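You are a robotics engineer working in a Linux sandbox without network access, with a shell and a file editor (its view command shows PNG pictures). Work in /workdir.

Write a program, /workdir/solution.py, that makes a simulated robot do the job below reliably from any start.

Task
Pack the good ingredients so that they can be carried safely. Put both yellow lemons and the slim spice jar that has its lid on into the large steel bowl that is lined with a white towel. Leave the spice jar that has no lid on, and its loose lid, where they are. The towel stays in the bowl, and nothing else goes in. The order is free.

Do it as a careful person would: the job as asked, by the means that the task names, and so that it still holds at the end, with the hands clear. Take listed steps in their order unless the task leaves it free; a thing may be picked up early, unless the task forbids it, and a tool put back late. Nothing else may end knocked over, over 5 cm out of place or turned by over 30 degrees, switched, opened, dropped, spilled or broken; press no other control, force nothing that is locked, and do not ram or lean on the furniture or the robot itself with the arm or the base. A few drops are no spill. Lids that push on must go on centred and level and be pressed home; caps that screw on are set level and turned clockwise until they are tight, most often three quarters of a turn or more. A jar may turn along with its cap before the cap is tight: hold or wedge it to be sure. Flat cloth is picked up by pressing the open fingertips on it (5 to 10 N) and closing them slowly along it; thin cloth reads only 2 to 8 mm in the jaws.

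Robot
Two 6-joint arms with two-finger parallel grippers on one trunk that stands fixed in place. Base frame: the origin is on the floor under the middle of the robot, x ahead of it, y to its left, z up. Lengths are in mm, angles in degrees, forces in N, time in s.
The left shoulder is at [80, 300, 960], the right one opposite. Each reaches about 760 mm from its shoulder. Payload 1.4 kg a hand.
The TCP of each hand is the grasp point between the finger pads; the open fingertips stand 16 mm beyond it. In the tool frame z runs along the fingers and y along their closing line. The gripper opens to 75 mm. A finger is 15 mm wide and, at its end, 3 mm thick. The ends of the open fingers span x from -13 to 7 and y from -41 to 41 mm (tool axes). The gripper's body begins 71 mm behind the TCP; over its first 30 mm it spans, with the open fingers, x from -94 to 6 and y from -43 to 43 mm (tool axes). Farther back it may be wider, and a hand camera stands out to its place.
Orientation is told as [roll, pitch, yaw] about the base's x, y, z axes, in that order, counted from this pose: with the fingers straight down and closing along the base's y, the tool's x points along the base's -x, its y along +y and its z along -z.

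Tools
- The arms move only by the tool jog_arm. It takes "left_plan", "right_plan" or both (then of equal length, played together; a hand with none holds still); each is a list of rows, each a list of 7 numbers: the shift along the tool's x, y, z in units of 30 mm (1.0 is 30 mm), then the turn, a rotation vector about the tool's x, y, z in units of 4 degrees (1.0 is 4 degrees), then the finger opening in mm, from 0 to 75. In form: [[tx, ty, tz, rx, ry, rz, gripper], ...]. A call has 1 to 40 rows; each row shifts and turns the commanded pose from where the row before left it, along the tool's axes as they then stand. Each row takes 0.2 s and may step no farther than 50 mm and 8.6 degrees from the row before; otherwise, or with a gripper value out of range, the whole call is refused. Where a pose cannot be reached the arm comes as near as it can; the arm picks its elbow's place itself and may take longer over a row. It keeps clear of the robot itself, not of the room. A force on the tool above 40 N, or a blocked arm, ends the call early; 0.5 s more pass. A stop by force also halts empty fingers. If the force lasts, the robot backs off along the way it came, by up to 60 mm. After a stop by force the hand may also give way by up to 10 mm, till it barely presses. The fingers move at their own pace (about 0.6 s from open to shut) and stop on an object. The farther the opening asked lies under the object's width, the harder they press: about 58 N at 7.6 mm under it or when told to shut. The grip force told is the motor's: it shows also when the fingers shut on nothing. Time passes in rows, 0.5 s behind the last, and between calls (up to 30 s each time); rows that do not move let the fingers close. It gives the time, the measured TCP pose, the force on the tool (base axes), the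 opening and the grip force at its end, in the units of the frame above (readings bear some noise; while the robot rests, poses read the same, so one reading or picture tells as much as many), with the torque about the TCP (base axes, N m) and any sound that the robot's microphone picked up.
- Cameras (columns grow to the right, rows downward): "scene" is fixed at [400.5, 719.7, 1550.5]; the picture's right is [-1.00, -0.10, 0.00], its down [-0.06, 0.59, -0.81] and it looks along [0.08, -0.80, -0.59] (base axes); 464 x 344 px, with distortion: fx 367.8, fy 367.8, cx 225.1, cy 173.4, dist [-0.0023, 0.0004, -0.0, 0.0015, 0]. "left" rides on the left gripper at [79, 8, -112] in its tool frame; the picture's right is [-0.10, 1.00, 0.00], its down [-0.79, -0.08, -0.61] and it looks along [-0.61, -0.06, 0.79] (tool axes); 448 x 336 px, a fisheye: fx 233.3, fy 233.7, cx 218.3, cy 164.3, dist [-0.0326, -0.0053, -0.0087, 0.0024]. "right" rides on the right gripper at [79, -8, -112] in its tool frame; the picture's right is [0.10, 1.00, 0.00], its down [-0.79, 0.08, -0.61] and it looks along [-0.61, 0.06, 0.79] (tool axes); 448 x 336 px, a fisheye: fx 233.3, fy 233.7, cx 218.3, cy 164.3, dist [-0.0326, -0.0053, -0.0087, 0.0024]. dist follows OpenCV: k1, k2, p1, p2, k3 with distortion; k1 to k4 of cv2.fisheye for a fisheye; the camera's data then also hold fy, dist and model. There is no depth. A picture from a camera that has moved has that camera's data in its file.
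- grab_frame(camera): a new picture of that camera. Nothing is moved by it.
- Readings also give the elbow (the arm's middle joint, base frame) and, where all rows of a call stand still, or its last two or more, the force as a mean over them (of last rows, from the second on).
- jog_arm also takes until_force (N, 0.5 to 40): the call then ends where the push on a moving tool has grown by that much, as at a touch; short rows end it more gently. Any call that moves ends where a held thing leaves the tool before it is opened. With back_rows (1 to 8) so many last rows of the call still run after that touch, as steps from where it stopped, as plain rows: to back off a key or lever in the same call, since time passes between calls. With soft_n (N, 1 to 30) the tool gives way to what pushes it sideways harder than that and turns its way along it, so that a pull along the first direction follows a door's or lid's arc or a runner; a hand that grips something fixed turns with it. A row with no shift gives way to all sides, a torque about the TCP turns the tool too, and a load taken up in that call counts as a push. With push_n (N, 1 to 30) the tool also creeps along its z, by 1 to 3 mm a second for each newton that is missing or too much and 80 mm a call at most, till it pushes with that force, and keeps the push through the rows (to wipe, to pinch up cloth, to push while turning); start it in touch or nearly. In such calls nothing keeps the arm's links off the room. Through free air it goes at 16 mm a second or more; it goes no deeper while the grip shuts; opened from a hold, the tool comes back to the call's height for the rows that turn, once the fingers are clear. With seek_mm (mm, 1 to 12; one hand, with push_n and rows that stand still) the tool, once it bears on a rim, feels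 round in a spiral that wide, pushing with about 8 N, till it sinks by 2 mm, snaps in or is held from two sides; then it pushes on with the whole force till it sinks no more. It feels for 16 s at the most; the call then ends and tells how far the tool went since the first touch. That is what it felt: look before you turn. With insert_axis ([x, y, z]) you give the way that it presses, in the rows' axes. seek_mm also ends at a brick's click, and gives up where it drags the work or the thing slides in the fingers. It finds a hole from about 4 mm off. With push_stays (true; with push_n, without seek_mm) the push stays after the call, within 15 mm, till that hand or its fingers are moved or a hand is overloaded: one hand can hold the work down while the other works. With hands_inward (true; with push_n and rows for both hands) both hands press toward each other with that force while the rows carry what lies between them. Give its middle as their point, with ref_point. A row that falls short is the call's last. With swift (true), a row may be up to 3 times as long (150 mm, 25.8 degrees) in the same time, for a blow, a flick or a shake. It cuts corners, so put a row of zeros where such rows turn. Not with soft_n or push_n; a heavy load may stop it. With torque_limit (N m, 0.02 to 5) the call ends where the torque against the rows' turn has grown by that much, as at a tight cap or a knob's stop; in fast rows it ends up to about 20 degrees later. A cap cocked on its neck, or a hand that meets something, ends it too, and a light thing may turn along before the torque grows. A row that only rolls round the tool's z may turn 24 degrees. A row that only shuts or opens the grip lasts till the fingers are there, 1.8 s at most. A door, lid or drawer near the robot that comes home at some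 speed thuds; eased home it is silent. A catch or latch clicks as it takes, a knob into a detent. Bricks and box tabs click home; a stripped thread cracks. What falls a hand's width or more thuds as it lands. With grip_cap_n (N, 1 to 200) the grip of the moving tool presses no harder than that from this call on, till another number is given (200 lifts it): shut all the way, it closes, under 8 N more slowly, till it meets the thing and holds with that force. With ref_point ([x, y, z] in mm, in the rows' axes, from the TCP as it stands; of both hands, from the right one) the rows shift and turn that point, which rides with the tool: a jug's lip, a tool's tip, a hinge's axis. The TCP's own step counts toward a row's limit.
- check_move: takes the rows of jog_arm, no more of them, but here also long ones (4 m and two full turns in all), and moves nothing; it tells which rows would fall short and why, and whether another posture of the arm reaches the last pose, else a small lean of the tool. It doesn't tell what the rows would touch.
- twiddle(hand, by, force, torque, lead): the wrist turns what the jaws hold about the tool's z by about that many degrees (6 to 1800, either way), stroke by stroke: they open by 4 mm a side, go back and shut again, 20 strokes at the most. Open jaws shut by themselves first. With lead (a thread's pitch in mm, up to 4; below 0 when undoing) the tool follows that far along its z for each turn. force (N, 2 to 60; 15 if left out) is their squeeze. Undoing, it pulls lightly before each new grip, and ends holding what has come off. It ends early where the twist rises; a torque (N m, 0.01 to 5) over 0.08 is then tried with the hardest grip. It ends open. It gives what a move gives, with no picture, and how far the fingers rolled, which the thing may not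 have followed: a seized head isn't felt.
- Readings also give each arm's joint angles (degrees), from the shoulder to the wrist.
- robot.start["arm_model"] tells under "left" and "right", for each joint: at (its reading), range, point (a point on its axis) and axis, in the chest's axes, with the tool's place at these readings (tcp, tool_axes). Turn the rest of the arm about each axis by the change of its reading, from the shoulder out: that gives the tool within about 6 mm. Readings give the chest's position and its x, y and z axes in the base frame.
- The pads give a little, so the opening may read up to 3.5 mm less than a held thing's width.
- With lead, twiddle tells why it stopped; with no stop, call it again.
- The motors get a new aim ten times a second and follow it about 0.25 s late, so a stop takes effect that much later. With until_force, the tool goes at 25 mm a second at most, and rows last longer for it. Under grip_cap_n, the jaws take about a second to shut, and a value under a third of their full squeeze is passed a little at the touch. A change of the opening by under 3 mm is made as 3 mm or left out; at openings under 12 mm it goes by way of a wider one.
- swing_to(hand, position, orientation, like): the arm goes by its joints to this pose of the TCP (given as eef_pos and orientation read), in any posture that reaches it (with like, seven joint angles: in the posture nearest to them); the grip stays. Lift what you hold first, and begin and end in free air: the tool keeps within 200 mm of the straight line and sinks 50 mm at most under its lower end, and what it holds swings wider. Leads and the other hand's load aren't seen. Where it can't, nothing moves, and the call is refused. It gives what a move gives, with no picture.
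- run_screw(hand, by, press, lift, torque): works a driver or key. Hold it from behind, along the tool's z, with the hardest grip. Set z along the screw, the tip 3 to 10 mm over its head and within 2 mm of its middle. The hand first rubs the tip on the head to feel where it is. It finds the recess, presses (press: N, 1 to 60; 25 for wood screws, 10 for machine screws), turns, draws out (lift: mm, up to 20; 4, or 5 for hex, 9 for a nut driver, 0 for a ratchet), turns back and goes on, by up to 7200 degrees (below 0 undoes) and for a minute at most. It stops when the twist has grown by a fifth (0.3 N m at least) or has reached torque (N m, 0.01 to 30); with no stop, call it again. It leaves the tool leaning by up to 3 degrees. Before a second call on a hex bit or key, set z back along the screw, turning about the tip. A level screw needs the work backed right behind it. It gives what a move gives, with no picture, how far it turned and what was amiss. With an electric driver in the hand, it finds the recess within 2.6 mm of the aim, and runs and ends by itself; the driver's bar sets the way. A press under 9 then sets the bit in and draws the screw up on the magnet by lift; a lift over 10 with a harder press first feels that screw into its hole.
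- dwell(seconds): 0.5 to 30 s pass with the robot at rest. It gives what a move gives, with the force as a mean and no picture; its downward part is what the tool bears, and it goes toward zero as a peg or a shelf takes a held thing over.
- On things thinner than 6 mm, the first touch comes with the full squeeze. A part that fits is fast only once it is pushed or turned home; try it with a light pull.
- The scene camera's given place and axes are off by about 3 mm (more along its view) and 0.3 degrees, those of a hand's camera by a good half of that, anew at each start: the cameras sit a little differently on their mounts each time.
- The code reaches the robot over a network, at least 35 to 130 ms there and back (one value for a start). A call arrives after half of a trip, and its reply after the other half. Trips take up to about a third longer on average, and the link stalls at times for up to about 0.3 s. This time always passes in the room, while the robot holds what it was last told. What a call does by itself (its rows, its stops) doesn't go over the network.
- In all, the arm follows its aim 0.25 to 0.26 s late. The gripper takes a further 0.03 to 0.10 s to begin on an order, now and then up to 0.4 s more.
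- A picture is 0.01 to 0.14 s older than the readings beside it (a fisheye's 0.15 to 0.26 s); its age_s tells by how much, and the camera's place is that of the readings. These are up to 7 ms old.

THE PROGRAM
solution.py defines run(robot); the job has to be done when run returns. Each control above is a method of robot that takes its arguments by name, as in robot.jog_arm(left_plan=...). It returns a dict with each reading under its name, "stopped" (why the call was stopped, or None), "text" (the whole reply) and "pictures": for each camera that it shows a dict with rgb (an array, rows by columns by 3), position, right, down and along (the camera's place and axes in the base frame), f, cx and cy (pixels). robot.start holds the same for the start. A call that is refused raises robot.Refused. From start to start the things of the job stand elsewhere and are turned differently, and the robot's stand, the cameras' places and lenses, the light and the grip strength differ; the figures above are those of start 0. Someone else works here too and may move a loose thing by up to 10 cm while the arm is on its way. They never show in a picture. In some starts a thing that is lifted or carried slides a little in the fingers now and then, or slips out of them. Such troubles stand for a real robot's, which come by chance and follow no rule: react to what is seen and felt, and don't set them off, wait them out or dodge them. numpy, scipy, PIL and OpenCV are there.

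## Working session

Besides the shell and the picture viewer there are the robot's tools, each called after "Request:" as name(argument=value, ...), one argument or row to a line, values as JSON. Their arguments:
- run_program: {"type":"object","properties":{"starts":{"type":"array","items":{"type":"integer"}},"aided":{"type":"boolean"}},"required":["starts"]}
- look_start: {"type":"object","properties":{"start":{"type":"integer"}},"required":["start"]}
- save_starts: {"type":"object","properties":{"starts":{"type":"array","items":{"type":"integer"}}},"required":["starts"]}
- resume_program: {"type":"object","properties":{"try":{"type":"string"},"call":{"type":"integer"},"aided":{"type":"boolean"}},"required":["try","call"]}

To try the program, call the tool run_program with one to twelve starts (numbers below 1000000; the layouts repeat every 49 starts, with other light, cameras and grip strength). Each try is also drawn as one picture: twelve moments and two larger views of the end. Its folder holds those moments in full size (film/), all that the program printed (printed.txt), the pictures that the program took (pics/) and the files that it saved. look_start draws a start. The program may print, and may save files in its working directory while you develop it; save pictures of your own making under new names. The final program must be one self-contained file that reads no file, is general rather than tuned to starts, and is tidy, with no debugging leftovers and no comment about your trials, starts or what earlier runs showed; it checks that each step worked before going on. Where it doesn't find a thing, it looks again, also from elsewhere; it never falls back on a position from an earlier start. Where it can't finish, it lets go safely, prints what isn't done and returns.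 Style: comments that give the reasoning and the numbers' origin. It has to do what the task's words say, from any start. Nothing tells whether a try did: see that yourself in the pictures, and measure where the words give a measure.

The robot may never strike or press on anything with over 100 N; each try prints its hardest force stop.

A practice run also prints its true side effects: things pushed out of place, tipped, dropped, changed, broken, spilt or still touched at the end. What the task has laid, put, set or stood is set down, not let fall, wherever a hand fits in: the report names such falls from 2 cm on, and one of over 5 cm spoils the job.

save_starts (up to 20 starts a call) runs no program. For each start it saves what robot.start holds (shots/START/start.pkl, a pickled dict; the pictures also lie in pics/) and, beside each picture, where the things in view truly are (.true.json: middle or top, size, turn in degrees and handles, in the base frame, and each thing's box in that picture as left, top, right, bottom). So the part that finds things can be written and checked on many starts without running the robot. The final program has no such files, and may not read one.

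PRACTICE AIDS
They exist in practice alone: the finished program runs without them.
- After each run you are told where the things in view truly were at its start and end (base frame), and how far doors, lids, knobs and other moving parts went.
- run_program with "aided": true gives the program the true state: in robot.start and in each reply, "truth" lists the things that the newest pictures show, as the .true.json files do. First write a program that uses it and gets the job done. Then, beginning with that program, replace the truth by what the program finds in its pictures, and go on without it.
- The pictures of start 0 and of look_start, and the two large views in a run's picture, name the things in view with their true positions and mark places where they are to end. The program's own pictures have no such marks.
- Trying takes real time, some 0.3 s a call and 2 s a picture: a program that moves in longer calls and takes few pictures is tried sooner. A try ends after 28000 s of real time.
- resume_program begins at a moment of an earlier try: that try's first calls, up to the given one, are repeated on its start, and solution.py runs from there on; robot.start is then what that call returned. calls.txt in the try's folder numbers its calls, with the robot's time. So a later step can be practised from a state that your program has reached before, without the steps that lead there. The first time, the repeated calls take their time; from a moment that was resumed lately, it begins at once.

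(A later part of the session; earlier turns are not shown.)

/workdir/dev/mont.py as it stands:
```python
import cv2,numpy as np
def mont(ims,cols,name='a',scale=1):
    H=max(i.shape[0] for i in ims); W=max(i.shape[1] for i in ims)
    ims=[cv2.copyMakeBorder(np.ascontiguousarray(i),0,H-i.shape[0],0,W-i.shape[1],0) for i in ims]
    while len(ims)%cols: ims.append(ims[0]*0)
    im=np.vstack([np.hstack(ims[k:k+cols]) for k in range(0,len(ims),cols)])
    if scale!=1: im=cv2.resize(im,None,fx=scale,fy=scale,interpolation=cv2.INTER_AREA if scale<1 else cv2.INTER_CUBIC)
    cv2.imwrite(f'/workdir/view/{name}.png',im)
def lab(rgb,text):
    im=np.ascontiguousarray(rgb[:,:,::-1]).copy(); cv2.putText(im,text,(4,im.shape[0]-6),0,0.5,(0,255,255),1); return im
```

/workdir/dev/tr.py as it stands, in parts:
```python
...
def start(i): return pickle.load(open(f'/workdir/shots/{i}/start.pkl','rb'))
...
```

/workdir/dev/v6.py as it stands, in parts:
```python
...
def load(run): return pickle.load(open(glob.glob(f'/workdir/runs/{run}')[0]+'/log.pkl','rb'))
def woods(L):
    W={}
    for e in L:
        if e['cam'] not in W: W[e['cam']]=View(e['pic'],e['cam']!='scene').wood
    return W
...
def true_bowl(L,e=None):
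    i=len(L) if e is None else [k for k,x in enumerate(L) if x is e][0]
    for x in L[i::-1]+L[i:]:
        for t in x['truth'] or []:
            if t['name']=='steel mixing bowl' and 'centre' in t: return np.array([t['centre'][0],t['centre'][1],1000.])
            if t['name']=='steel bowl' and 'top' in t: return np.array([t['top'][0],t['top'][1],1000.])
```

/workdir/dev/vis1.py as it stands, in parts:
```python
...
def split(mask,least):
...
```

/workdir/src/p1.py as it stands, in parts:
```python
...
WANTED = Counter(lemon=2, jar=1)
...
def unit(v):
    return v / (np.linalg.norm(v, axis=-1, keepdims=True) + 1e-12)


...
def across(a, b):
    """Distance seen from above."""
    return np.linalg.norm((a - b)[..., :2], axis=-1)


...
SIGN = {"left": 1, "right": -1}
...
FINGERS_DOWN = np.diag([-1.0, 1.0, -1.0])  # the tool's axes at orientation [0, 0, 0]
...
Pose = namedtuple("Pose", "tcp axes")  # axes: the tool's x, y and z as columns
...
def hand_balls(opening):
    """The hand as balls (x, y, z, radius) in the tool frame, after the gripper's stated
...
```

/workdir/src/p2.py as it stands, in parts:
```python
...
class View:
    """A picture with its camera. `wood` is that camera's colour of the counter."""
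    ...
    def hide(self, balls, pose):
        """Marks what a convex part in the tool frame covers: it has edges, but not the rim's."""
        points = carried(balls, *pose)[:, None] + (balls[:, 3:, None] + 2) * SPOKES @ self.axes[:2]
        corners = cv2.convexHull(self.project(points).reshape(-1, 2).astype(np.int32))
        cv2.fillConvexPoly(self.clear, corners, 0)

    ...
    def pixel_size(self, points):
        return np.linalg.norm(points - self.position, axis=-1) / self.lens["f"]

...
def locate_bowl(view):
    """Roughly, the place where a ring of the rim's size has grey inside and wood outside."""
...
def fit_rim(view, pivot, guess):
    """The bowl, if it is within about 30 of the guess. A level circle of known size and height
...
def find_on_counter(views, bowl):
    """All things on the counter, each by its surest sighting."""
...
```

View /workdir/runs/014_start63/film.png

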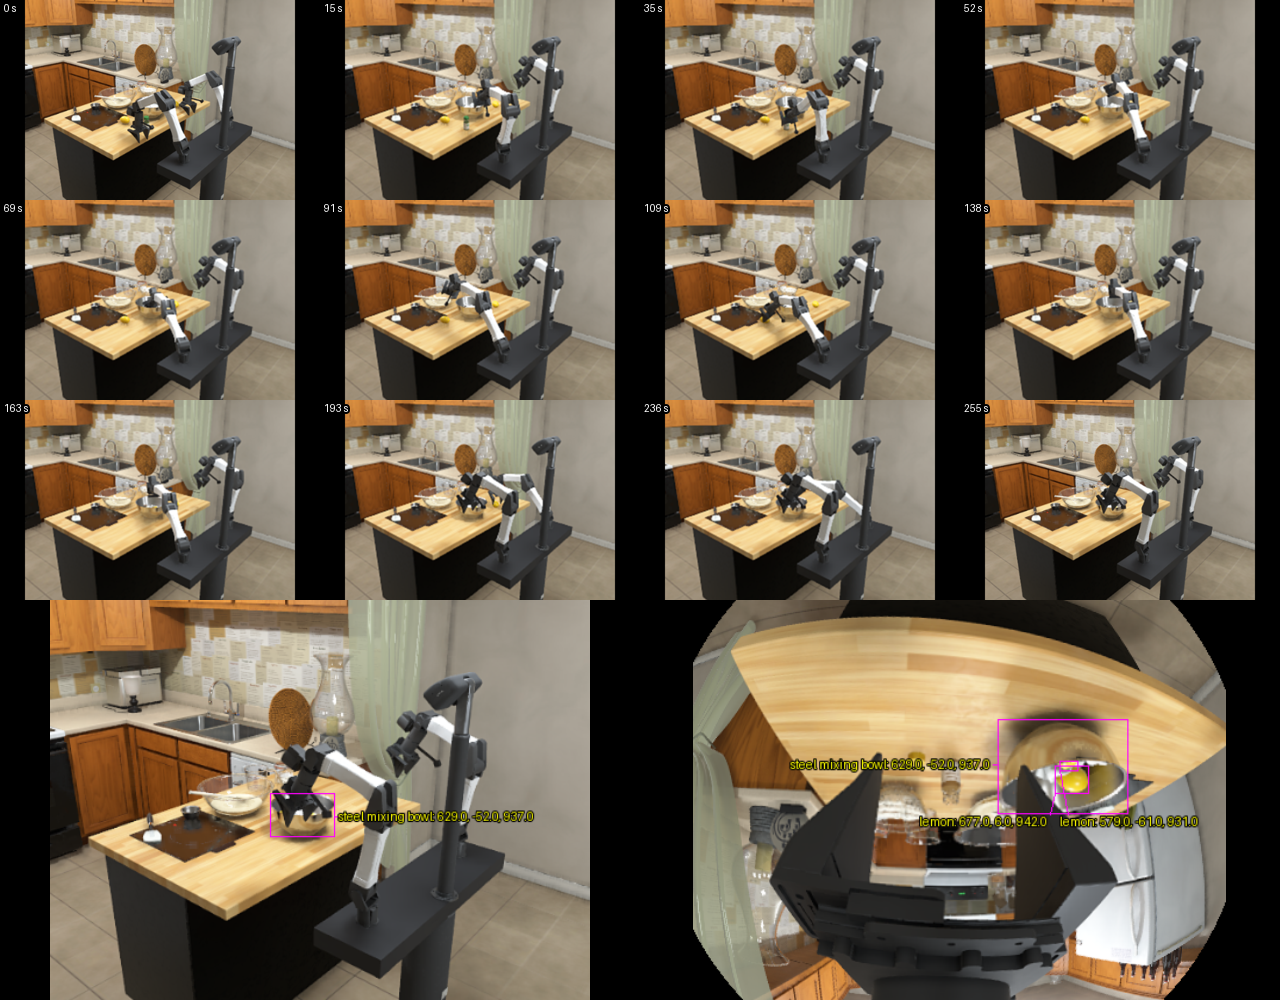

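```bash
cd /workdir; cut -c1-250 runs/014_start63/notes.txt | grep -v ' reach ' | head -50
```

```text
   8.9 #5   T scene  oreg[494,159,925] lemo[691,188,903] lemo[585,-328,903] lid[494,159,969] stee[630,-50,937]
   8.9 #6   T left  oreg[494,159,925] lemo[691,188,903] lemo[585,-328,903] lid[494,159,969] stee[630,-50,937]
   8.9 #7   T right  oreg[494,159,925] lemo[691,188,903] lemo[585,-328,903] lid[494,159,969] stee[630,-50,937]
   8.9 #7 bowl [ 624.4  -56.1 1000. ] (0.49 0.75)
   8.9 #7 survey 0 (jar [519.6 143.4 916.4] [0. 0. 1.] 73) (lemon [ 583.1 -338.5  903.4] [-0.9  0.5  0. ] 30) (lemon [702.1 170.6 904.4] [1.  0.3 0. ] 39) (loose lid [ 778.6 -336.1  871.2] [0. 0. 1.] 61)
   8.9 #7 INJECT thing jar [519.6 143.4 916.4] [455.6 101.8 916.4]
  18.1 #11   T left  oreg[494,159,925] lemo[691,188,903] lemo[585,-328,903] lid[494,159,969] whit[626,-51,919] stee[630,-50,937]
  18.1 #11 sight left (jar [630.4 144.5 919.8] [0. 0. 1.] 81) (lemon [700.4 189.1 894.8] [1.  0.2 0. ] 53)
  23.3 #14   T scene  oreg[494,159,925] lemo[691,188,903] lemo[585,-328,903] lid[494,159,969] stee[630,-50,937]
  23.3 #15   T left  oreg[494,159,925] lemo[691,188,903] lemo[585,-328,903] lid[494,159,969] stee[630,-50,937]
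  23.3 #16   T right  oreg[494,159,925] lemo[691,188,903] lemo[585,-328,903] lid[494,159,969] stee[630,-50,937]
  23.3 #16 bowl [ 626.3  -62.3 1000. ] (0.22 0.67)
  23.3 #16 survey 0 (jar [518.4 144.4 917.4] [0. 0. 1.] 71) (lemon [ 583.4 -339.   903.4] [-0.9  0.5  0. ] 31) (lemon [702.1 170.6 904.4] [1.  0.3 0. ] 39) (loose lid [ 780.9 -335.6  870. ] [0. 0. 1.] 63)
  31.3 #19   T left  oreg[494,159,925] lemo[691,188,903] lemo[585,-328,903] lid[494,159,969] stee[630,-50,937] whit[626,-51,919]
  31.3 #19 sight left (jar [495.6 156.3 928.3] [0. 0. 1.] 48) (lemon [707.8 185.6 896.7] [0.9 0.5 0. ] 46)
  31.3 #19 grasp 0 False (28 0 0 55 301 0 5 0 0) [0. 0. 1.]
  33.0 #21   T left  oreg[494,159,925] lemo[691,188,903] lemo[585,-328,903] lid[494,159,969] whit[626,-51,919] stee[630,-50,937]
  33.0 #21 sight left (jar [493.9 158.7 928.6] [0. 0. 1.] 47) (lemon [695.8 189.1 899.6] [1.  0.3 0. ] 49)
  33.0 #21 grasp 1 False (28 0 0 55 299 -1 5 0 0) [0. 0. 1.]
  38.1 #24 closed 41.8
  41.1 #26   T left  oreg[490,160,1104] lemo[691,188,903] lemo[585,-328,903] lid[491,159,1148] stee[630,-50,937] whit[626,-51,919]
  41.1 #26 in hand 41.8 [ 2.6 -0.   0.7] ((3.0 0.00 10.0 1.64))
  41.1 #26 INJECT bowl [ 626.3  -62.3 1000. ] [ 618.2  -27.5 1000. ]
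  41.1 #26 release (18 -31 -20 45 -100 943 943 931 953 -48)
  46.2 #28   T left  oreg[622,-52,1100] lemo[691,188,903] lemo[585,-328,903] lid[611,-10,1108] stee[630,-50,937] whit[626,-51,919] cumi[770,-250,925] lid[750,-330,884] whit[995,81,982] big[1010,-35,935] biga[1010,-41,898]
  46.2 #28 in hand 41.8 [ 2.6 -0.   0.7] ((3.0 0.00 10.0 2.00))
  46.2 #28 aim ([ 623.1  -40.1 1000. ] [5.1 1.3 0. ] -4.0) (4.2 0.79)
  49.5 #32   T left  oreg[626,-69,1101] lemo[691,188,903] lemo[585,-328,903] lid[616,-26,1104] stee[630,-50,937] whit[626,-51,919] cumi[770,-250,925] lid[750,-330,884] whit[995,81,982] big[1010,-35,935] biga[1010,-41,898]
  49.5 #32 in hand 41.8 [-1.2 -0.   2. ] ((0.00 3.0 15.0 2.1))
  49.5 #32 aim ([ 623.3  -46.  1000. ] [3.6 0.4 0. ] -6.2) (1.92 0.79)
  52.3 #35   T left  oreg[629,-74,1098] lemo[691,188,903] lemo[585,-328,903] lid[618,-31,1103] stee[630,-50,937] whit[626,-51,919] cumi[770,-250,925] lid[750,-330,884] whit[995,81,982] big[1010,-35,935] biga[1010,-41,898]
  52.3 #35 in hand 41.8 [-0.2  0.  -0.9] ((0.00 0.00 15.0 2.1))
  52.3 #35 aim ([ 622.3  -48.  1000. ] [3.1 0.7 0. ] -5.3) (1.44 0.82)
  70.7 #55 lower left [648.3 -79.4 945.3] 948.4 932.7 [ 0.   0.9  0.3 -2.9  2.3 -4.2 -7.8 -7.  -3.8 -1.5 -0.8 -0.7  2.   2.   0.2  3.2  2.8  2.2  6.9 12.4]
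  70.7 #56   T left down oreg[648,-85,939] lemo[691,188,903] lemo[585,-328,903] stee[630,-51,937] lid[639,-43,951] whit[628,-53,909] cumi[770,-250,925] lid[750,-330,884] big[1010,-35,935] biga[1010,-41,898] whit[995,81,982] smal[950,-378,927]
  72.2 #58   T left open oreg[645,-78,931] lemo[691,188,903] lemo[585,-328,903] stee[629,-52,937] whit[627,-53,907] lid[637,-35,938] cumi[770,-250,925] lid[750,-330,884] big[1010,-35,935] biga[1010,-41,898] whit[995,81,982] smal[950,-378,927]
  74.4 #59 withdrawn [-20.7   9.8  19.7]
  78.5 #62   T left  oreg[627,-69,917] lemo[691,188,903] lemo[585,-328,903] stee[629,-52,937] lid[637,-26,922] whit[623,-48,908] cumi[770,-250,925]
  78.5 #62 inspect [ 627.1  -48.4 1000. ] 0 1 (jar [ 16.6 -17.3 916. ] [-0.2  1.   0. ])
  84.4 #64   T scene  oreg[627,-69,917] lemo[691,188,903] lemo[585,-328,903] stee[629,-52,937]
  84.4 #65   T left  oreg[627,-69,917] lemo[691,188,903] lemo[585,-328,903] stee[629,-52,937]
  84.4 #66   T right  lemo[691,188,903] lemo[585,-328,903] stee[629,-52,937]
  84.4 #66 bowl [ 631.6  -69.3 1000. ] (0.06 0.71)
  84.4 #66 survey 0 (lemon [ 583.4 -339.   903.4] [-0.9  0.5  0. ] 31) (lemon [701.7 170.8 904.4] [1.  0.3 0. ] 38) (loose lid [ 775.1 -335.8  873.7] [0. 0. 1.] 61)
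  84.4 #66 INJECT thing lemon [701.7 170.8 904.4] [768.3 121.4 904.4]
  94.1 #70   T left  lemo[691,188,903] lemo[585,-328,903] lid[637,-26,922] stee[629,-52,937] whit[623,-48,908] whit[995,81,982] big[1010,-35,935] biga[1010,-41,898] stee[1085,164,899] cumi[770,-250,925]
  94.1 #70 sight left (lemon [687.9 190.4 904.1] [0.9 0.4 0. ] 34)
  94.1 #70 grasp 0 True (20 7 4 47 498 25 0 0 8) [0.9 0.4 0. ]
 102.5 #74   T left  lemo[691,188,903] lemo[585,-328,903] lid[637,-26,922] stee[629,-52,937] whit[623,-48,908] whit[995,81,982] big[1010,-35,935] biga[1010,-41,898] cumi[770,-250,925]
 102.5 #74 sight left (lemon [695.4 188.3 901.7] [1.  0.3 0. ] 33)
```

Request:
save_starts(
  starts=[490,491,492,493,494,495,496,497,498,499,500,501,502,503,504,505,506,507,508,509],
)

```text
shots/490: start.pkl, pics/000_scene.true.json, pics/000_right.true.json, pics/000_left.true.json
shots/491: start.pkl, pics/000_scene.true.json, pics/000_right.true.json, pics/000_left.true.json
shots/492: start.pkl, pics/000_scene.true.json, pics/000_right.true.json, pics/000_left.true.json
shots/493: start.pkl, pics/000_scene.true.json, pics/000_right.true.json, pics/000_left.true.json
shots/494: start.pkl, pics/000_scene.true.json, pics/000_right.true.json, pics/000_left.true.json
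shots/495: start.pkl, pics/000_scene.true.json, pics/000_right.true.json, pics/000_left.true.json
shots/496: start.pkl, pics/000_scene.true.json, pics/000_right.true.json, pics/000_left.true.json
shots/497: start.pkl, pics/000_scene.true.json, pics/000_right.true.json, pics/000_left.true.json
shots/498: start.pkl, pics/000_scene.true.json, pics/000_right.true.json, pics/000_left.true.json
shots/499: start.pkl, pics/000_scene.true.json, pics/000_right.true.json, pics/000_left.true.json
shots/500: start.pkl, pics/000_scene.true.json, pics/000_right.true.json, pics/000_left.true.json
shots/501: start.pkl, pics/000_scene.true.json, pics/000_right.true.json, pics/000_left.true.json
shots/502: start.pkl, pics/000_scene.true.json, pics/000_right.true.json, pics/000_left.true.json
shots/503: start.pkl, pics/000_scene.true.json, pics/000_right.true.json, pics/000_left.true.json
shots/504: start.pkl, pics/000_scene.true.json, pics/000_right.true.json, pics/000_left.true.json
shots/505: start.pkl, pics/000_scene.true.json, pics/000_right.true.json, pics/000_left.true.json
shots/506: start.pkl, pics/000_scene.true.json, pics/000_right.true.json, pics/000_left.true.json
shots/507: start.pkl, pics/000_scene.true.json, pics/000_right.true.json, pics/000_left.true.json
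shots/508: start.pkl, pics/000_scene.true.json, pics/000_right.true.json, pics/000_left.true.json
shots/509: start.pkl, pics/000_scene.true.json, pics/000_right.true.json, pics/000_left.true.json
```

Request:
save_starts(
  starts=[510,511,512,513,514,515,516,517,518,519,520,521,522,523,524,525,526,527,528,529],
)

```text
shots/510: start.pkl, pics/000_scene.true.json, pics/000_right.true.json, pics/000_left.true.json
shots/511: start.pkl, pics/000_scene.true.json, pics/000_right.true.json, pics/000_left.true.json
shots/512: start.pkl, pics/000_scene.true.json, pics/000_right.true.json, pics/000_left.true.json
shots/513: start.pkl, pics/000_scene.true.json, pics/000_right.true.json, pics/000_left.true.json
shots/514: start.pkl, pics/000_scene.true.json, pics/000_right.true.json, pics/000_left.true.json
shots/515: start.pkl, pics/000_scene.true.json, pics/000_right.true.json, pics/000_left.true.json
shots/516: start.pkl, pics/000_scene.true.json, pics/000_right.true.json, pics/000_left.true.json
shots/517: start.pkl, pics/000_scene.true.json, pics/000_right.true.json, pics/000_left.true.json
shots/518: start.pkl, pics/000_scene.true.json, pics/000_right.true.json, pics/000_left.true.json
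shots/519: start.pkl, pics/000_scene.true.json, pics/000_right.true.json, pics/000_left.true.json
shots/520: start.pkl, pics/000_scene.true.json, pics/000_right.true.json, pics/000_left.true.json
shots/521: start.pkl, pics/000_scene.true.json, pics/000_right.true.json, pics/000_left.true.json
shots/522: start.pkl, pics/000_scene.true.json, pics/000_right.true.json, pics/000_left.true.json
shots/523: start.pkl, pics/000_scene.true.json, pics/000_right.true.json, pics/000_left.true.json
shots/524: start.pkl, pics/000_scene.true.json, pics/000_right.true.json, pics/000_left.true.json
shots/525: start.pkl, pics/000_scene.true.json, pics/000_right.true.json, pics/000_left.true.json
shots/526: start.pkl, pics/000_scene.true.json, pics/000_right.true.json, pics/000_left.true.json
shots/527: start.pkl, pics/000_scene.true.json, pics/000_right.true.json, pics/000_left.true.json
shots/528: start.pkl, pics/000_scene.true.json, pics/000_right.true.json, pics/000_left.true.json
shots/529: start.pkl, pics/000_scene.true.json, pics/000_right.true.json, pics/000_left.true.json
```

Request:
save_starts(
  starts=[980,981,982,983,984,985,986,987,988,989,990,991,992,993,994,995,996,997,998,999],
)

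```text
shots/980: start.pkl, pics/000_scene.true.json, pics/000_right.true.json, pics/000_left.true.json
shots/981: start.pkl, pics/000_scene.true.json, pics/000_right.true.json, pics/000_left.true.json
shots/982: start.pkl, pics/000_scene.true.json, pics/000_right.true.json, pics/000_left.true.json
shots/983: start.pkl, pics/000_scene.true.json, pics/000_right.true.json, pics/000_left.true.json
shots/984: start.pkl, pics/000_scene.true.json, pics/000_right.true.json, pics/000_left.true.json
shots/985: start.pkl, pics/000_scene.true.json, pics/000_right.true.json, pics/000_left.true.json
shots/986: start.pkl, pics/000_scene.true.json, pics/000_right.true.json, pics/000_left.true.json
shots/987: start.pkl, pics/000_scene.true.json, pics/000_right.true.json, pics/000_left.true.json
shots/988: start.pkl, pics/000_scene.true.json, pics/000_right.true.json, pics/000_left.true.json
shots/989: start.pkl, pics/000_scene.true.json, pics/000_right.true.json, pics/000_left.true.json
shots/990: start.pkl, pics/000_scene.true.json, pics/000_right.true.json, pics/000_left.true.json
shots/991: start.pkl, pics/000_scene.true.json, pics/000_right.true.json, pics/000_left.true.json
shots/992: start.pkl, pics/000_scene.true.json, pics/000_right.true.json, pics/000_left.true.json
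shots/993: start.pkl, pics/000_scene.true.json, pics/000_right.true.json, pics/000_left.true.json
shots/994: start.pkl, pics/000_scene.true.json, pics/000_right.true.json, pics/000_left.true.json
shots/995: start.pkl, pics/000_scene.true.json, pics/000_right.true.json, pics/000_left.true.json
shots/996: start.pkl, pics/000_scene.true.json, pics/000_right.true.json, pics/000_left.true.json
shots/997: start.pkl, pics/000_scene.true.json, pics/000_right.true.json, pics/000_left.true.json
shots/998: start.pkl, pics/000_scene.true.json, pics/000_right.true.json, pics/000_left.true.json
shots/999: start.pkl, pics/000_scene.true.json, pics/000_right.true.json, pics/000_left.true.json
```

Request:
save_starts(
  starts=[1000,1001,1002,1003,1004,1005,1006,1007,1008,1009,1010,1011,1012,1013,1014,1015,1016,1017,1018,1019],
)

```text
shots/1000: start.pkl, pics/000_scene.true.json, pics/000_right.true.json, pics/000_left.true.json
shots/1001: start.pkl, pics/000_scene.true.json, pics/000_right.true.json, pics/000_left.true.json
shots/1002: start.pkl, pics/000_scene.true.json, pics/000_right.true.json, pics/000_left.true.json
shots/1003: start.pkl, pics/000_scene.true.json, pics/000_right.true.json, pics/000_left.true.json
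shots/1004: start.pkl, pics/000_scene.true.json, pics/000_right.true.json, pics/000_left.true.json
shots/1005: start.pkl, pics/000_scene.true.json, pics/000_right.true.json, pics/000_left.true.json
shots/1006: start.pkl, pics/000_scene.true.json, pics/000_right.true.json, pics/000_left.true.json
shots/1007: start.pkl, pics/000_scene.true.json, pics/000_right.true.json, pics/000_left.true.json
shots/1008: start.pkl, pics/000_scene.true.json, pics/000_right.true.json, pics/000_left.true.json
shots/1009: start.pkl, pics/000_scene.true.json, pics/000_right.true.json, pics/000_left.true.json
shots/1010: start.pkl, pics/000_scene.true.json, pics/000_right.true.json, pics/000_left.true.json
shots/1011: start.pkl, pics/000_scene.true.json, pics/000_right.true.json, pics/000_left.true.json
shots/1012: start.pkl, pics/000_scene.true.json, pics/000_right.true.json, pics/000_left.true.json
shots/1013: start.pkl, pics/000_scene.true.json, pics/000_right.true.json, pics/000_left.true.json
shots/1014: start.pkl, pics/000_scene.true.json, pics/000_right.true.json, pics/000_left.true.json
shots/1015: start.pkl, pics/000_scene.true.json, pics/000_right.true.json, pics/000_left.true.json
shots/1016: start.pkl, pics/000_scene.true.json, pics/000_right.true.json, pics/000_left.true.json
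shots/1017: start.pkl, pics/000_scene.true.json, pics/000_right.true.json, pics/000_left.true.json
shots/1018: start.pkl, pics/000_scene.true.json, pics/000_right.true.json, pics/000_left.true.json
shots/1019: start.pkl, pics/000_scene.true.json, pics/000_right.true.json, pics/000_left.true.json
```

```bash
cd /workdir/dev; cat > d2.py <<'E'
# scene camera placements and scene-only perception over all saved starts
from v6 import *
import json,os
S=sorted(int(s) for s in os.listdir('/workdir/shots'))
if len(sys.argv)>1: S=[int(a) for a in sys.argv[1:]]
for k in S:
    st=pickle.load(open(f'/workdir/shots/{k}/start.pkl','rb')); T=[]
    for c in ('scene','left','right'):
        t=json.load(open(f'/workdir/shots/{k}/pics/000_{c}.true.json')); T+=t if isinstance(t,list) else t.get('things',t)
    pic=st['pictures']['scene']; v=View(pic,False)
    for side in SIGN:
        R=Rotation.from_euler('xyz',st[side+'_orientation'],degrees=True).as_matrix()@FINGERS_DOWN
        v.hide(hand_balls(75),Pose(np.array(st[side+'_eef_pos']),R))
    b=true_bowl([dict(truth=T)])
    g=locate_bowl(v); fit=fit_rim(v,v.position,g); sup=DBG_Y[:2]
    s=f"{k:5d} cam {np.round(v.position).astype(int)} f {pic['f']:.0f} px {v.pixel_size(b):.1f} elev {np.degrees(np.arcsin(unit(v.position-b)[2])):.0f} wood {np.round(v.wood,2)} guess {across(g,b):.0f} fit {fit and round(float(across(fit.bowl,b)))} sup {sup[1]:.2f} |"
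    th=find_on_counter([v],b); tr={(t['name'],tuple(t['centre'])) for t in T if t['name'] in('lemon','oregano jar')}
    for n,c in sorted(tr):
        m=[t for t in th if t.kind==n.split()[-1] and across(t.centre,np.array(c))<70]
        s+=f" {n[0]}:{round(float(across(m[0].centre,np.array(c)))) if m else '-'}{'L' if m and n[0]=='o' and m[0].axis[2]<.5 else ''}"
        th=[t for t in th if t not in m]
    s+=' '.join(f' PHANTOM {t.kind}{t.centre.round()}' for t in th if t.kind in WANTED)
    print(s,flush=True)
E
python3 d2.py > /tmp/d2.txt 2>&1; cat /tmp/d2.txt
```

```text
    0 cam [ 400  720 1550] f 368 px 2.6 elev 35 wood [0.14 0.35 4.93] guess 10 fit 5 sup 0.95 | l:9 l:3 o:3
    1 cam [1098 -222 1590] f 456 px 1.8 elev 46 wood [0.18 0.31 5.21] guess 10 fit 5 sup 0.91 | l:9 l:7 o:9
    2 cam [ 438  855 1754] f 466 px 2.4 elev 42 wood [0.19 0.39 5.  ] guess 0 fit 3 sup 0.95 | l:5 l:7 o:5
    3 cam [ 667  452 1756] f 340 px 2.7 elev 55 wood [0.18 0.38 5.03] guess 10 fit 6 sup 0.94 | l:4 l:4 o:4
    4 cam [ 955 -191 1790] f 426 px 2.1 elev 65 wood [0.17 0.36 5.23] guess 0 fit 4 sup 0.95 | l:3 l:2 o:4
    5 cam [ 654  834 1715] f 474 px 2.3 elev 42 wood [0.19 0.4  5.2 ] guess 0 fit 1 sup 0.94 | l:3 l:3 o:2
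    6 cam [-156 1145 2066] f 474 px 3.6 elev 38 wood [0.17 0.39 5.13] guess 10 fit 9 sup 0.95 | l:11 l:8 o:5
    7 cam [ 809 -452 1772] f 388 px 2.3 elev 58 wood [0.16 0.37 5.17] guess 0 fit 5 sup 0.95 | l:4 l:7 o:7
    8 cam [ 347 -697 1578] f 408 px 2.3 elev 39 wood [0.18 0.4  5.11] guess 0 fit 2 sup 0.95 | l:2 l:1 o:3
    9 cam [ 651  726 1850] f 426 px 2.6 elev 52 wood [0.4  0.48 4.95] guess 10 fit 9 sup 0.95 | l:5 l:7 o:7
   10 cam [ 888 -595 1583] f 404 px 2.2 elev 42 wood [0.2  0.4  5.09] guess 0 fit 2 sup 0.94 | l:2 l:3 o:2
   11 cam [1065  210 1616] f 444 px 1.8 elev 50 wood [0.24 0.41 5.15] guess 10 fit 6 sup 0.95 | l:7 l:7 o:7
   12 cam [ 462  779 1390] f 412 px 2.1 elev 26 wood [0.14 0.35 4.85] guess 0 fit 6 sup 0.94 | l:- l:3 o:3
   13 cam [1099   54 1705] f 448 px 2.0 elev 54 wood [0.21 0.39 5.03] guess 0 fit 2 sup 0.87 | l:6 l:1 o:1
   14 cam [ -23  480 2070] f 474 px 2.9 elev 52 wood [0.21 0.39 5.09] guess 10 fit 7 sup 0.95 | l:6 l:7 o:7
   15 cam [   0  975 2302] f 474 px 3.6 elev 49 wood [0.2  0.35 5.17] guess 14 fit 12 sup 0.93 | l:14 l:10 o:11
   16 cam [ 107 -759 2045] f 474 px 2.9 elev 50 wood [0.24 0.39 5.1 ] guess 14 fit 9 sup 0.94 | l:10 l:10 o:14
   17 cam [ 925 -278 1794] f 401 px 2.3 elev 61 wood [0.2  0.36 5.14] guess 10 fit 8 sup 0.95 | l:7 l:9 o:10
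   18 cam [  10 -514 1719] f 395 px 2.6 elev 44 wood [0.14 0.31 5.32] guess 0 fit 2 sup 0.95 | l:7 l:7 o:5
   19 cam [-275  700 1480] f 362 px 3.3 elev 23 wood [0.15 0.35 5.24] guess 0 fit 4 sup 0.75 | l:6 l:5 o:2
   20 cam [1002 -150 1810] f 386 px 2.4 elev 61 wood [0.17 0.35 5.16] guess 14 fit 10 sup 0.95 | l:10 l:13 o:15
   21 cam [ 366 -502 1781] f 388 px 2.4 elev 57 wood [0.19 0.4  5.11] guess 10 fit 7 sup 0.95 | l:4 l:- o:8
   22 cam [ 492 -659 1755] f 349 px 2.7 elev 53 wood [0.2  0.37 5.22] guess 0 fit 2 sup 0.94 | l:3 l:7 o:2
   23 cam [ 699 -549 1749] f 368 px 2.5 elev 53 wood [0.19 0.42 5.08] guess 0 fit 3 sup 0.94 | l:2 l:6 o:9
   24 cam [  37  -25 1520] f 188 px 4.2 elev 41 wood [0.17 0.37 5.01] guess 0 fit 4 sup 0.93 | l:- l:6 o:3
   25 cam [ 227 -498 1902] f 348 px 3.1 elev 56 wood [0.13 0.3  4.97] guess 10 fit 6 sup 0.94 | l:7 l:8 o:6
   26 cam [ 634  495 1806] f 345 px 2.7 elev 58 wood [0.23 0.44 5.1 ] guess 0 fit 2 sup 0.95 | l:6 l:4 o:4
   27 cam [ 147 -503 1753] f 375 px 2.6 elev 50 wood [0.15 0.32 5.18] guess 0 fit 5 sup 0.95 | l:6 l:4 o:4
   28 cam [1247  291 1979] f 474 px 2.6 elev 53 wood [0.15 0.3  5.23] guess 0 fit 7 sup 0.89 | l:4 l:5 o:4
   29 cam [ 917 -210 1809] f 422 px 2.1 elev 64 wood [0.14 0.31 5.08] guess 0 fit 2 sup 0.95 | l:1 l:5 o:5
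   30 cam [ 854 -385 1783] f 378 px 2.5 elev 57 wood [0.19 0.44 5.23] guess 10 fit 7 sup 0.94 | l:7 l:7 o:7
   31 cam [ 986 -114 1784] f 387 px 2.3 elev 62 wood [0.19 0.37 5.06] guess 0 fit 5 sup 0.94 | l:2 l:3 o:3
   32 cam [ 598 -567 1659] f 371 px 2.4 elev 49 wood [0.22 0.41 4.81] guess 14 fit 12 sup 0.95 | l:11 l:17 o:18
   33 cam [ 169 -452 1820] f 354 px 2.9 elev 53 wood [0.12 0.34 5.17] guess 0 fit 1 sup 0.95 | l:7 l:1 o:1
   34 cam [ 321 -658 1618] f 355 px 2.7 elev 40 wood [0.22 0.36 5.04] guess 0 fit 4 sup 0.95 | l:6 l:2 o:6
   35 cam [ 711 -758 1590] f 360 px 2.6 elev 40 wood [0.14 0.3  5.24] guess 10 fit 8 sup 0.95 | l:7 l:11 o:16
   36 cam [  14 -497 1688] f 364 px 2.7 elev 44 wood [0.18 0.35 5.03] guess 0 fit 3 sup 0.95 | l:5 l:4 o:3
   37 cam [ 208 -511 1841] f 351 px 3.0 elev 53 wood [0.18 0.37 5.03] guess 0 fit 3 sup 0.95 | l:6 l:4 o:4
   38 cam [ 181 -490 1748] f 352 px 2.8 elev 50 wood [0.17 0.36 5.19] guess 0 fit 5 sup 0.95 | l:3 l:- o:1
   39 cam [1089   71 1693] f 429 px 2.0 elev 53 wood [0.2  0.39 5.  ] guess 10 fit 1 sup 0.95 | l:6 l:7 o:6
  490 cam [  58 -760 2036] f 474 px 2.9 elev 50 wood [0.19 0.36 5.23] guess 0 fit 1 sup 0.95 | l:3 l:7 o:4
  491 cam [1388 -205 1802] f 474 px 2.4 elev 44 wood [0.19 0.41 5.12] guess 0 fit 5 sup 0.95 | l:8 l:5 o:9
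  492 cam [ 227 1030 2042] f 474 px 3.1 elev 45 wood [0.16 0.32 5.14] guess 10 fit 6 sup 0.92 | l:8 l:6 o:6
  493 cam [ 207 -572 1712] f 374 px 2.5 elev 49 wood [0.15 0.34 4.98] guess 10 fit 6 sup 0.93 | l:3 l:11 o:4
  494 cam [ 822 -468 1737] f 367 px 2.4 elev 56 wood [0.19 0.4  5.13] guess 0 fit 3 sup 0.95 | l:2 l:3 o:2
  495 cam [ -75  650 1759] f 321 px 3.6 elev 42 wood [0.21 0.43 5.13] guess 10 fit 7 sup 0.92 | l:- l:6 o:7
  496 cam [ 247  757 1463] f 423 px 2.2 elev 29 wood [0.18 0.39 4.97] guess 10 fit 5 sup 0.95 | l:10 l:3 o:6
  497 cam [1138  -23 1696] f 466 px 1.9 elev 54 wood [0.19 0.33 5.13] guess 0 fit 2 sup 0.89 | l:2 l:2 o:3
  498 cam [ 889 -485 1588] f 382 px 2.2 elev 44 wood [0.16 0.36 5.05] guess 0 fit 2 sup 0.95 | l:7 l:5 o:5
  499 cam [1486 -262 1744] f 474 px 2.5 elev 39 wood [0.2  0.39 5.06] guess 10 fit 1 sup 0.88 | l:5 l:6 o:16
  500 cam [ 171 -667 2061] f 474 px 2.8 elev 53 wood [0.15 0.35 5.09] guess 14 fit 9 sup 0.92 | l:12 l:14 o:13
  501 cam [1047   34 1672] f 443 px 1.8 elev 55 wood [0.15 0.34 5.06] guess 10 fit 9 sup 0.92 | l:8 l:6 o:5
  502 cam [ 558 1280 2024] f 474 px 3.5 elev 39 wood [0.15 0.34 5.08] guess 10 fit 8 sup 0.92 | l:8 l:6 o:- PHANTOM jar[400. 104. 897.]
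  503 cam [ 102  458 1765] f 388 px 2.6 elev 51 wood [0.14 0.32 5.09] guess 10 fit 6 sup 0.95 | l:8 l:9 o:7
  504 cam [  83  370 1743] f 427 px 2.4 elev 47 wood [0.18 0.32 5.18] guess 10 fit 6 sup 0.95 | l:10 l:7 o:7
  505 cam [  74  495 1686] f 337 px 2.9 elev 44 wood [0.16 0.37 5.07] guess 14 fit 10 sup 0.92 | l:12 l:9 o:9
  506 cam [ 944 -421 1810] f 367 px 2.6 elev 59 wood [0.21 0.38 5.19] guess 0 fit 5 sup 0.94 | l:2 l:4 o:3
  507 cam [1121 -324 1574] f 410 px 2.1 elev 42 wood [0.16 0.37 5.37] guess 0 fit 4 sup 0.93 | l:3 l:4 o:10
  508 cam [  88 -552 1743] f 393 px 2.6 elev 47 wood [0.18 0.35 5.05] guess 0 fit 2 sup 0.95 | l:4 l:1 o:1
  509 cam [-831 1234 1535] f 474 px 4.1 elev 16 wood [0.18 0.38 5.13] guess 28 fit 28 sup 0.62 | l:25 l:21 o:26
  510 cam [ 158 -721 2092] f 465 px 3.0 elev 53 wood [0.19 0.39 5.07] guess 10 fit 7 sup 0.95 | l:5 l:11 o:11
  511 cam [ 638 -458 1782] f 380 px 2.3 elev 62 wood [0.16 0.39 5.32] guess 0 fit 5 sup 0.95 | l:3 l:- o:4
  512 cam [ 814 -690 1610] f 404 px 2.2 elev 44 wood [0.2  0.37 5.26] guess 0 fit 4 sup 0.95 | l:2 l:9 o:5
  513 cam [ 286 -645 1720] f 368 px 2.8 elev 45 wood [0.24 0.4  5.26] guess 0 fit 3 sup 0.95 | l:3 l:4 o:4
  514 cam [  86  595 1530] f 349 px 2.9 elev 32 wood [0.18 0.32 5.21] guess 0 fit 3 sup 0.95 | l:3 l:- o:-
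  515 cam [ 550 -707 1737] f 342 px 3.0 elev 46 wood [0.19 0.41 5.11] guess 0 fit 4 sup 0.95 | l:2 l:6 o:6
  516 cam [1013   14 1741] f 474 px 1.8 elev 60 wood [0.19 0.39 5.14] guess 10 fit 4 sup 0.95 | l:5 l:4 o:5
  517 cam [ 284 -715 1562] f 413 px 2.3 elev 37 wood [0.2  0.37 4.91] guess 14 fit 11 sup 0.87 | l:14 l:9 o:11
  518 cam [ -10 -479 1757] f 390 px 2.7 elev 46 wood [0.21 0.36 5.22] guess 0 fit 1 sup 0.95 | l:2 l:3 o:3
  519 cam [1066  -94 1720] f 446 px 2.0 elev 55 wood [0.15 0.33 5.06] guess 0 fit 2 sup 0.95 | l:5 l:5 o:6
  520 cam [ 327 -532 1768] f 340 px 2.9 elev 50 wood [0.18 0.4  4.95] guess 10 fit 5 sup 0.95 | l:8 l:7 o:6
  521 cam [ 776  600 1630] f 364 px 2.4 elev 45 wood [0.17 0.41 4.98] guess 0 fit 4 sup 0.95 | l:7 l:4 o:1
  522 cam [1059 -321 1567] f 424 px 2.0 elev 42 wood [0.15 0.29 5.05] guess 0 fit 2 sup 0.92 | l:4 l:8 o:13
  523 cam [-216  834 1307] f 373 px 3.2 elev 15 wood [0.16 0.37 4.9 ] guess 0 fit None sup 0.59 | l:- l:6 o:9
  524 cam [ 605  494 1776] f 336 px 2.7 elev 57 wood [0.17 0.31 5.19] guess 0 fit 0 sup 0.95 | l:6 l:2 o:2
  525 cam [ 511 -596 1802] f 339 px 2.9 elev 55 wood [0.17 0.37 5.1 ] guess 10 fit 13 sup 0.95 | l:12 l:19 o:16
  526 cam [ 712 -707 1568] f 363 px 2.4 elev 40 wood [0.21 0.36 4.83] guess 0 fit 3 sup 0.95 | l:4 l:10 o:7
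  527 cam [ 959  495 1688] f 409 px 2.3 elev 48 wood [0.16 0.35 5.16] guess 0 fit 3 sup 0.94 | l:3 l:6 o:10
  528 cam [ 180 -654 2079] f 474 px 2.8 elev 55 wood [0.21 0.33 5.03] guess 10 fit 8 sup 0.94 | l:6 l:9 o:9
  529 cam [ 951  287 1764] f 387 px 2.3 elev 58 wood [0.2  0.37 5.06] guess 0 fit 5 sup 0.94 | l:4 l:1 o:2
  980 cam [ 852 -398 1787] f 380 px 2.4 elev 61 wood [0.18 0.29 5.13] guess 10 fit 10 sup 0.95 | l:9 l:14 o:11
  981 cam [ 695 -594 1680] f 367 px 2.5 elev 48 wood [0.13 0.3  5.3 ] guess 0 fit 1 sup 0.93 | l:4 l:- o:3
  982 cam [  82  727 1763] f 312 px 3.7 elev 41 wood [0.18 0.37 5.1 ] guess 10 fit 5 sup 0.94 | l:5 l:6 o:5
  983 cam [ 836  396 1716] f 358 px 2.5 elev 53 wood [0.12 0.33 5.12] guess 0 fit 3 sup 0.95 | l:5 l:5 o:5
  984 cam [ 777 -785 1976] f 474 px 2.7 elev 51 wood [0.2  0.38 5.06] guess 0 fit 2 sup 0.95 | l:1 l:2 o:4
  985 cam [ 978  224 1851] f 427 px 2.3 elev 61 wood [0.18 0.42 5.06] guess 10 fit 4 sup 0.95 | l:8 l:7 o:9
  986 cam [  52 1470 1627] f 474 px 3.5 elev 22 wood [0.2  0.42 4.89] guess 14 fit 13 sup 0.91 | l:11 l:10 o:9
  987 cam [ 700 -606 1684] f 385 px 2.4 elev 48 wood [0.17 0.38 5.11] guess 0 fit 2 sup 0.94 | l:2 l:5 o:5
  988 cam [ 451 -686 1591] f 390 px 2.3 elev 41 wood [0.22 0.42 4.97] guess 0 fit 3 sup 0.95 | l:6 l:3 o:10
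  989 cam [ 938  669 1774] f 449 px 2.3 elev 48 wood [0.2  0.37 5.15] guess 0 fit 3 sup 0.95 | l:2 l:2 o:3
  990 cam [ 401 -572 1742] f 363 px 2.7 elev 50 wood [0.17 0.32 5.08] guess 10 fit 9 sup 0.94 | l:4 l:12 o:9
  991 cam [ 885 -375 1697] f 435 px 2.0 elev 53 wood [0.18 0.33 5.1 ] guess 0 fit 2 sup 0.95 | l:4 l:5 o:4
  992 cam [ 451  762 1441] f 411 px 2.2 elev 30 wood [0.19 0.36 4.93] guess 0 fit 4 sup 0.94 | l:8 l:1 o:3
  993 cam [ 982 -321 1722] f 474 px 1.9 elev 53 wood [0.11 0.3  5.13] guess 0 fit 7 sup 0.92 | l:4 l:8 o:8
  994 cam [  58  410 1700] f 444 px 2.3 elev 44 wood [0.17 0.29 5.08] guess 10 fit 6 sup 0.92 | l:10 l:6 o:5
  995 cam [  34  525 1632] f 344 px 2.9 elev 40 wood [0.2  0.37 5.21] guess 0 fit 2 sup 0.95 | l:5 l:2 o:4
  996 cam [1088 -568 1583] f 389 px 2.3 elev 40 wood [0.19 0.4  4.98] guess 10 fit 7 sup 0.93 | l:5 l:11 o:9
  997 cam [1313 -582 1774] f 474 px 2.6 elev 40 wood [0.19 0.34 5.07] guess 0 fit 3 sup 0.95 | l:2 l:1 o:9
  998 cam [  14 -845 1952] f 474 px 2.9 elev 44 wood [0.13 0.31 5.27] guess 10 fit 7 sup 0.94 | l:- l:6 o:11
  999 cam [ -413 -1135  1962] f 474 px 3.8 elev 33 wood [0.2  0.36 5.21] guess 14 fit 14 sup 0.76 | l:14 l:17 o:-
 1000 cam [ 230 -695 1643] f 360 px 2.8 elev 40 wood [0.2  0.43 5.19] guess 0 fit 5 sup 0.95 | l:6 l:3 o:2
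 1001 cam [ 419 -585 1710] f 390 px 2.3 elev 52 wood [0.2  0.43 5.15] guess 10 fit 10 sup 0.94 | l:8 l:- o:13
 1002 cam [  73 -492 1779] f 368 px 2.7 elev 51 wood [0.14 0.36 5.22] guess 0 fit 3 sup 0.95 | l:2 l:4 o:2
 1003 cam [ 182 -530 1790] f 366 px 2.8 elev 50 wood [0.16 0.32 5.33] guess 0 fit 3 sup 0.94 | l:3 l:2 o:2
 1004 cam [  31  -18 1506] f 215 px 3.6 elev 40 wood [0.17 0.34 5.1 ] guess 0 fit 4 sup 0.95 | l:- l:10 o:5
 1005 cam [1151  317 1792] f 474 px 2.2 elev 50 wood [0.2  0.38 5.17] guess 10 fit 13 sup 0.93 | l:10 l:7 o:7
 1006 cam [ 833  525 1687] f 373 px 2.4 elev 50 wood [0.14 0.32 5.18] guess 0 fit 3 sup 0.95 | l:9 l:3 o:5
 1007 cam [  95 -738 2012] f 474 px 2.8 elev 50 wood [0.19 0.36 5.1 ] guess 0 fit 4 sup 0.95 | l:3 l:7 o:3
 1008 cam [ 846 -666 1623] f 418 px 2.2 elev 43 wood [0.21 0.37 5.08] guess 0 fit 4 sup 0.94 | l:7 l:- o:3
 1009 cam [ -49  492 1671] f 377 px 2.8 elev 40 wood [0.16 0.32 5.29] guess 10 fit 4 sup 0.95 | l:3 l:5 o:5
 1010 cam [1230  216 1526] f 417 px 2.0 elev 38 wood [0.18 0.32 5.01] guess 0 fit 1 sup 0.95 | l:4 l:3 o:6
 1011 cam [1016  807 1808] f 474 px 2.6 elev 41 wood [0.18 0.37 5.02] guess 10 fit 9 sup 0.95 | l:12 l:7 o:6
 1012 cam [ 100 -387 1805] f 445 px 2.2 elev 54 wood [0.23 0.44 5.03] guess 14 fit 10 sup 0.95 | l:8 l:8 o:9
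 1013 cam [  16 -602 2108] f 474 px 2.9 elev 53 wood [0.19 0.37 5.05] guess 10 fit 7 sup 0.95 | l:- l:9 o:7
 1014 cam [ 832 -620 2080] f 474 px 2.7 elev 59 wood [0.17 0.34 5.2 ] guess 10 fit 7 sup 0.95 | l:4 l:8 o:7
 1015 cam [ 293 -614 1758] f 375 px 2.7 elev 49 wood [0.2  0.39 5.18] guess 0 fit 5 sup 0.95 | l:3 l:4 o:4
 1016 cam [ 700  656 1622] f 358 px 2.7 elev 41 wood [0.14 0.32 5.18] guess 0 fit 3 sup 0.95 | l:2 l:5 o:5
 1017 cam [ 809  576 1731] f 376 px 2.6 elev 50 wood [0.15 0.34 5.3 ] guess 0 fit 2 sup 0.95 | l:1 l:4 o:4
 1018 cam [ 312 -487 1788] f 441 px 2.2 elev 55 wood [0.21 0.4  5.11] guess 10 fit 7 sup 0.95 | l:7 l:- o:8
 1019 cam [1095  182 1667] f 419 px 2.1 elev 51 wood [0.15 0.32 5.06] guess 0 fit 5 sup 0.94 | l:5 l:4 o:3
```

```bash
cd /workdir/dev; cat > d3.py <<'E'
# hand-only survey at viewpoint 0 (first survey of each run)
from v6 import *
def view_of(e,W):
    v=View(e['pic'],e['cam']!='scene',W[e['cam']])
    for side in SIGN:
        if e['cam'] in(side,'scene'):
            R=Rotation.from_euler('xyz',e['read'][side+'_orientation'],degrees=True).as_matrix()@FINGERS_DOWN
            h=hand_balls(e['read'][side+'_opening']); v.hide(h[h[:,2]>-95] if e['cam']==side else h,Pose(np.array(e['read'][side+'_eef_pos']),R))
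    return v
if __name__=='__main__':
 for g in sys.argv[1:]:
  for r in sorted(glob.glob('/workdir/runs/'+g)):
    L=pickle.load(open(r+'/log.pkl','rb')); W=woods(L); b=true_bowl(L,L[0]); V=[view_of(e,W) for e in L[:3]]
    s=r[-12:]
    for v,e in zip(V,L):
        g=locate_bowl(v); fit=fit_rim(v,v.position,g); s+=f" {e['cam'][0]}: g{across(g,b):3.0f} f{fit and round(float(across(fit.bowl,b)))!s:4} s{DBG_Y[1]:.2f}"
    th=find_on_counter(V[1:],b); tr={(t['name'],tuple(t['centre'])) for t in L[2]['truth'] if t['name'] in('lemon','oregano jar')}
    for n,c in sorted(tr):
        m=[t for t in th if t.kind==n.split()[-1] and across(t.centre,np.array(c))<70]
        s+=f" {n[0]}:{round(float(across(m[0].centre,np.array(c)))) if m else '-'}{'L' if m and n[0]=='o' and m[0].axis[2]<.5 else ''}"
        th=[t for t in th if t not in m]
    print(s+' '.join(f' PHANTOM {t.kind}{t.centre.round()}' for t in th if t.kind in WANTED),flush=True)
E
python3 d3.py '010_*' '011_*' '012_*' '014_*'
```

```text
/010_start10 s: g  0 f1    s0.94 l: g 20 f23   s0.80 r: g 71 f63   s0.62 l:10 l:- o:30
/010_start11 s: g 10 f6    s0.95 l: g 22 f24   s0.89 r: g 32 f26   s0.93 l:10 l:22 o:25
/010_start13 s: g  0 f2    s0.87 l: g 30 f25   s0.77 r: g 42 f44   s0.88 l:14 l:26 o:13
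/010_start14 s: g 10 f7    s0.95 l: g 36 f28   s0.87 r: g 32 f36   s0.82 l:13 l:11 o:30
/010_start15 s: g 14 f13   s0.89 l: g 22 f20   s0.80 r: g 22 f13   s0.84 l:8 l:38 o:28
/010_start17 s: g 10 f8    s0.95 l: g 28 f15   s0.82 r: g 32 f36   s0.88 l:22 l:15 o:27
/010_start18 s: g266 fNone s0.45 l: g 28 f12   s0.86 r: g 20 f13   s0.81 l:8 l:14 o:7
/010_start19 s: g  0 f3    s0.89 l: g 30 f26   s0.81 r: g 45 f46   s0.87 l:21 l:2 o:15
s/010_start2 s: g  0 f4    s0.95 l: g 32 f28   s0.77 r: g 30 f26   s0.87 l:7 l:15 o:34
/010_start20 s: g 14 f10   s0.95 l: g 22 f12   s0.79 r: g386 fNone s0.33 l:9 l:5 o:16
s/010_start4 s: g  0 f4    s0.95 l: g 10 f10   s0.78 r: g 64 f72   s0.67 l:18 l:16 o:33
s/010_start9 s: g 10 f9    s0.95 l: g 32 f32   s0.84 r: g 41 f28   s0.91 l:7 l:29 o:43
s/011_start2 s: g  0 f4    s0.95 l: g 32 f28   s0.79 r: g 30 f27   s0.89 l:7 l:20 o:33
/011_start21 s: g 10 f8    s0.95 l: g 14 f9    s0.81 r: g 41 f29   s0.80 l:9 l:22 o:43
/011_start23 s: g  0 f2    s0.95 l: g 32 f25   s0.88 r: g 20 f25   s0.79 l:8 l:23 o:12
/011_start24 s: g  0 f4    s0.93 l: g 45 f40   s0.76 r: g373 fNone s0.45 l:3 l:41 o:12
/011_start25 s: g 10 f7    s0.94 l: g 86 fNone s0.59 r: g 45 fNone s0.57 l:14 l:7 o:20
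/011_start26 s: g  0 f2    s0.95 l: g 30 f14   s0.82 r: g 36 f29   s0.89 l:10 l:9 o:21
/011_start27 s: g 10 f7    s0.95 l: g 10 f5    s0.93 r: g 42 fNone s0.60 l:- l:46 o:22
/011_start28 s: g  0 f7    s0.89 l: g 42 f24   s0.88 r: g 22 f11   s0.74 l:8 l:- o:19
/011_start29 s: g  0 f2    s0.95 l: g 14 f11   s0.81 r: g 22 f26   s0.87 l:9 l:2 o:16
/011_start30 s: g 10 f7    s0.94 l: g 22 f19   s0.85 r: g 51 f42   s0.91 l:- l:21 o:23
/012_start24 s: g  0 f4    s0.93 l: g 45 f40   s0.80 r: g 28 f25   s0.74 l:2 l:36 o:13
/012_start31 s: g  0 f5    s0.94 l: g 54 f33   s0.75 r: g 14 f17   s0.88 l:16 l:15 o:10
/012_start32 s: g 14 f13   s0.95 l: g 50 fNone s0.91 r: g 22 f15   s0.79 l:7 l:17 o:8
/012_start33 s: g  0 f3    s0.95 l: g 45 f25   s0.82 r: g 30 f27   s0.83 l:18 l:17 o:9
/012_start34 s: g  0 f4    s0.95 l: g 10 f9    s0.80 r: g 28 f22   s0.80 l:12 l:19 o:37
/012_start35 s: g 10 f8    s0.95 l: g 50 f45   s0.76 r: g 91 f97   s0.79 l:18 l:21 o:10
/012_start36 s: g  0 f3    s0.77 l: g 50 f40   s0.60 r: g 50 f47   s0.79 l:42 l:5 o:40
/012_start37 s: g  0 f3    s0.95 l: g 10 f4    s0.84 r: g 10 f6    s0.84 l:3 l:6 o:20
/012_start38 s: g  0 f5    s0.95 l: g 14 f8    s0.80 r: g 20 f9    s0.86 l:7 l:10 o:26
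/012_start39 s: g 10 f1    s0.95 l: g 22 f20   s0.83 r: g 20 f17   s0.92 l:15 l:8 o:24
/014_start50 s: g  0 f4    s0.94 l: g 28 f19   s0.80 r: g 41 fNone s0.54 l:6 l:- o:28
/014_start53 s: g  0 f4    s0.95 l: g  0 f4    s0.75 r: g 67 f76   s0.71 l:19 l:16 o:34
/014_start57 s: g  0 f1    s0.95 l: g 22 f11   s0.92 r: g 10 f14   s0.85 l:7 l:6 o:21
/014_start63 s: g 10 f8    s0.75 l: g 32 f23   s0.81 r: g 30 f24   s0.82 l:12 l:15 o:30
/014_start71 s: g 10 f9    s0.85 l: g 28 f9    s0.92 r: g 14 f10   s0.85 l:5 l:21 o:33
/014_start80 s: g  0 f1    s0.95 l: g 67 f55   s0.81 r: g 22 f27   s0.84 l:16 l:14 o:16
```

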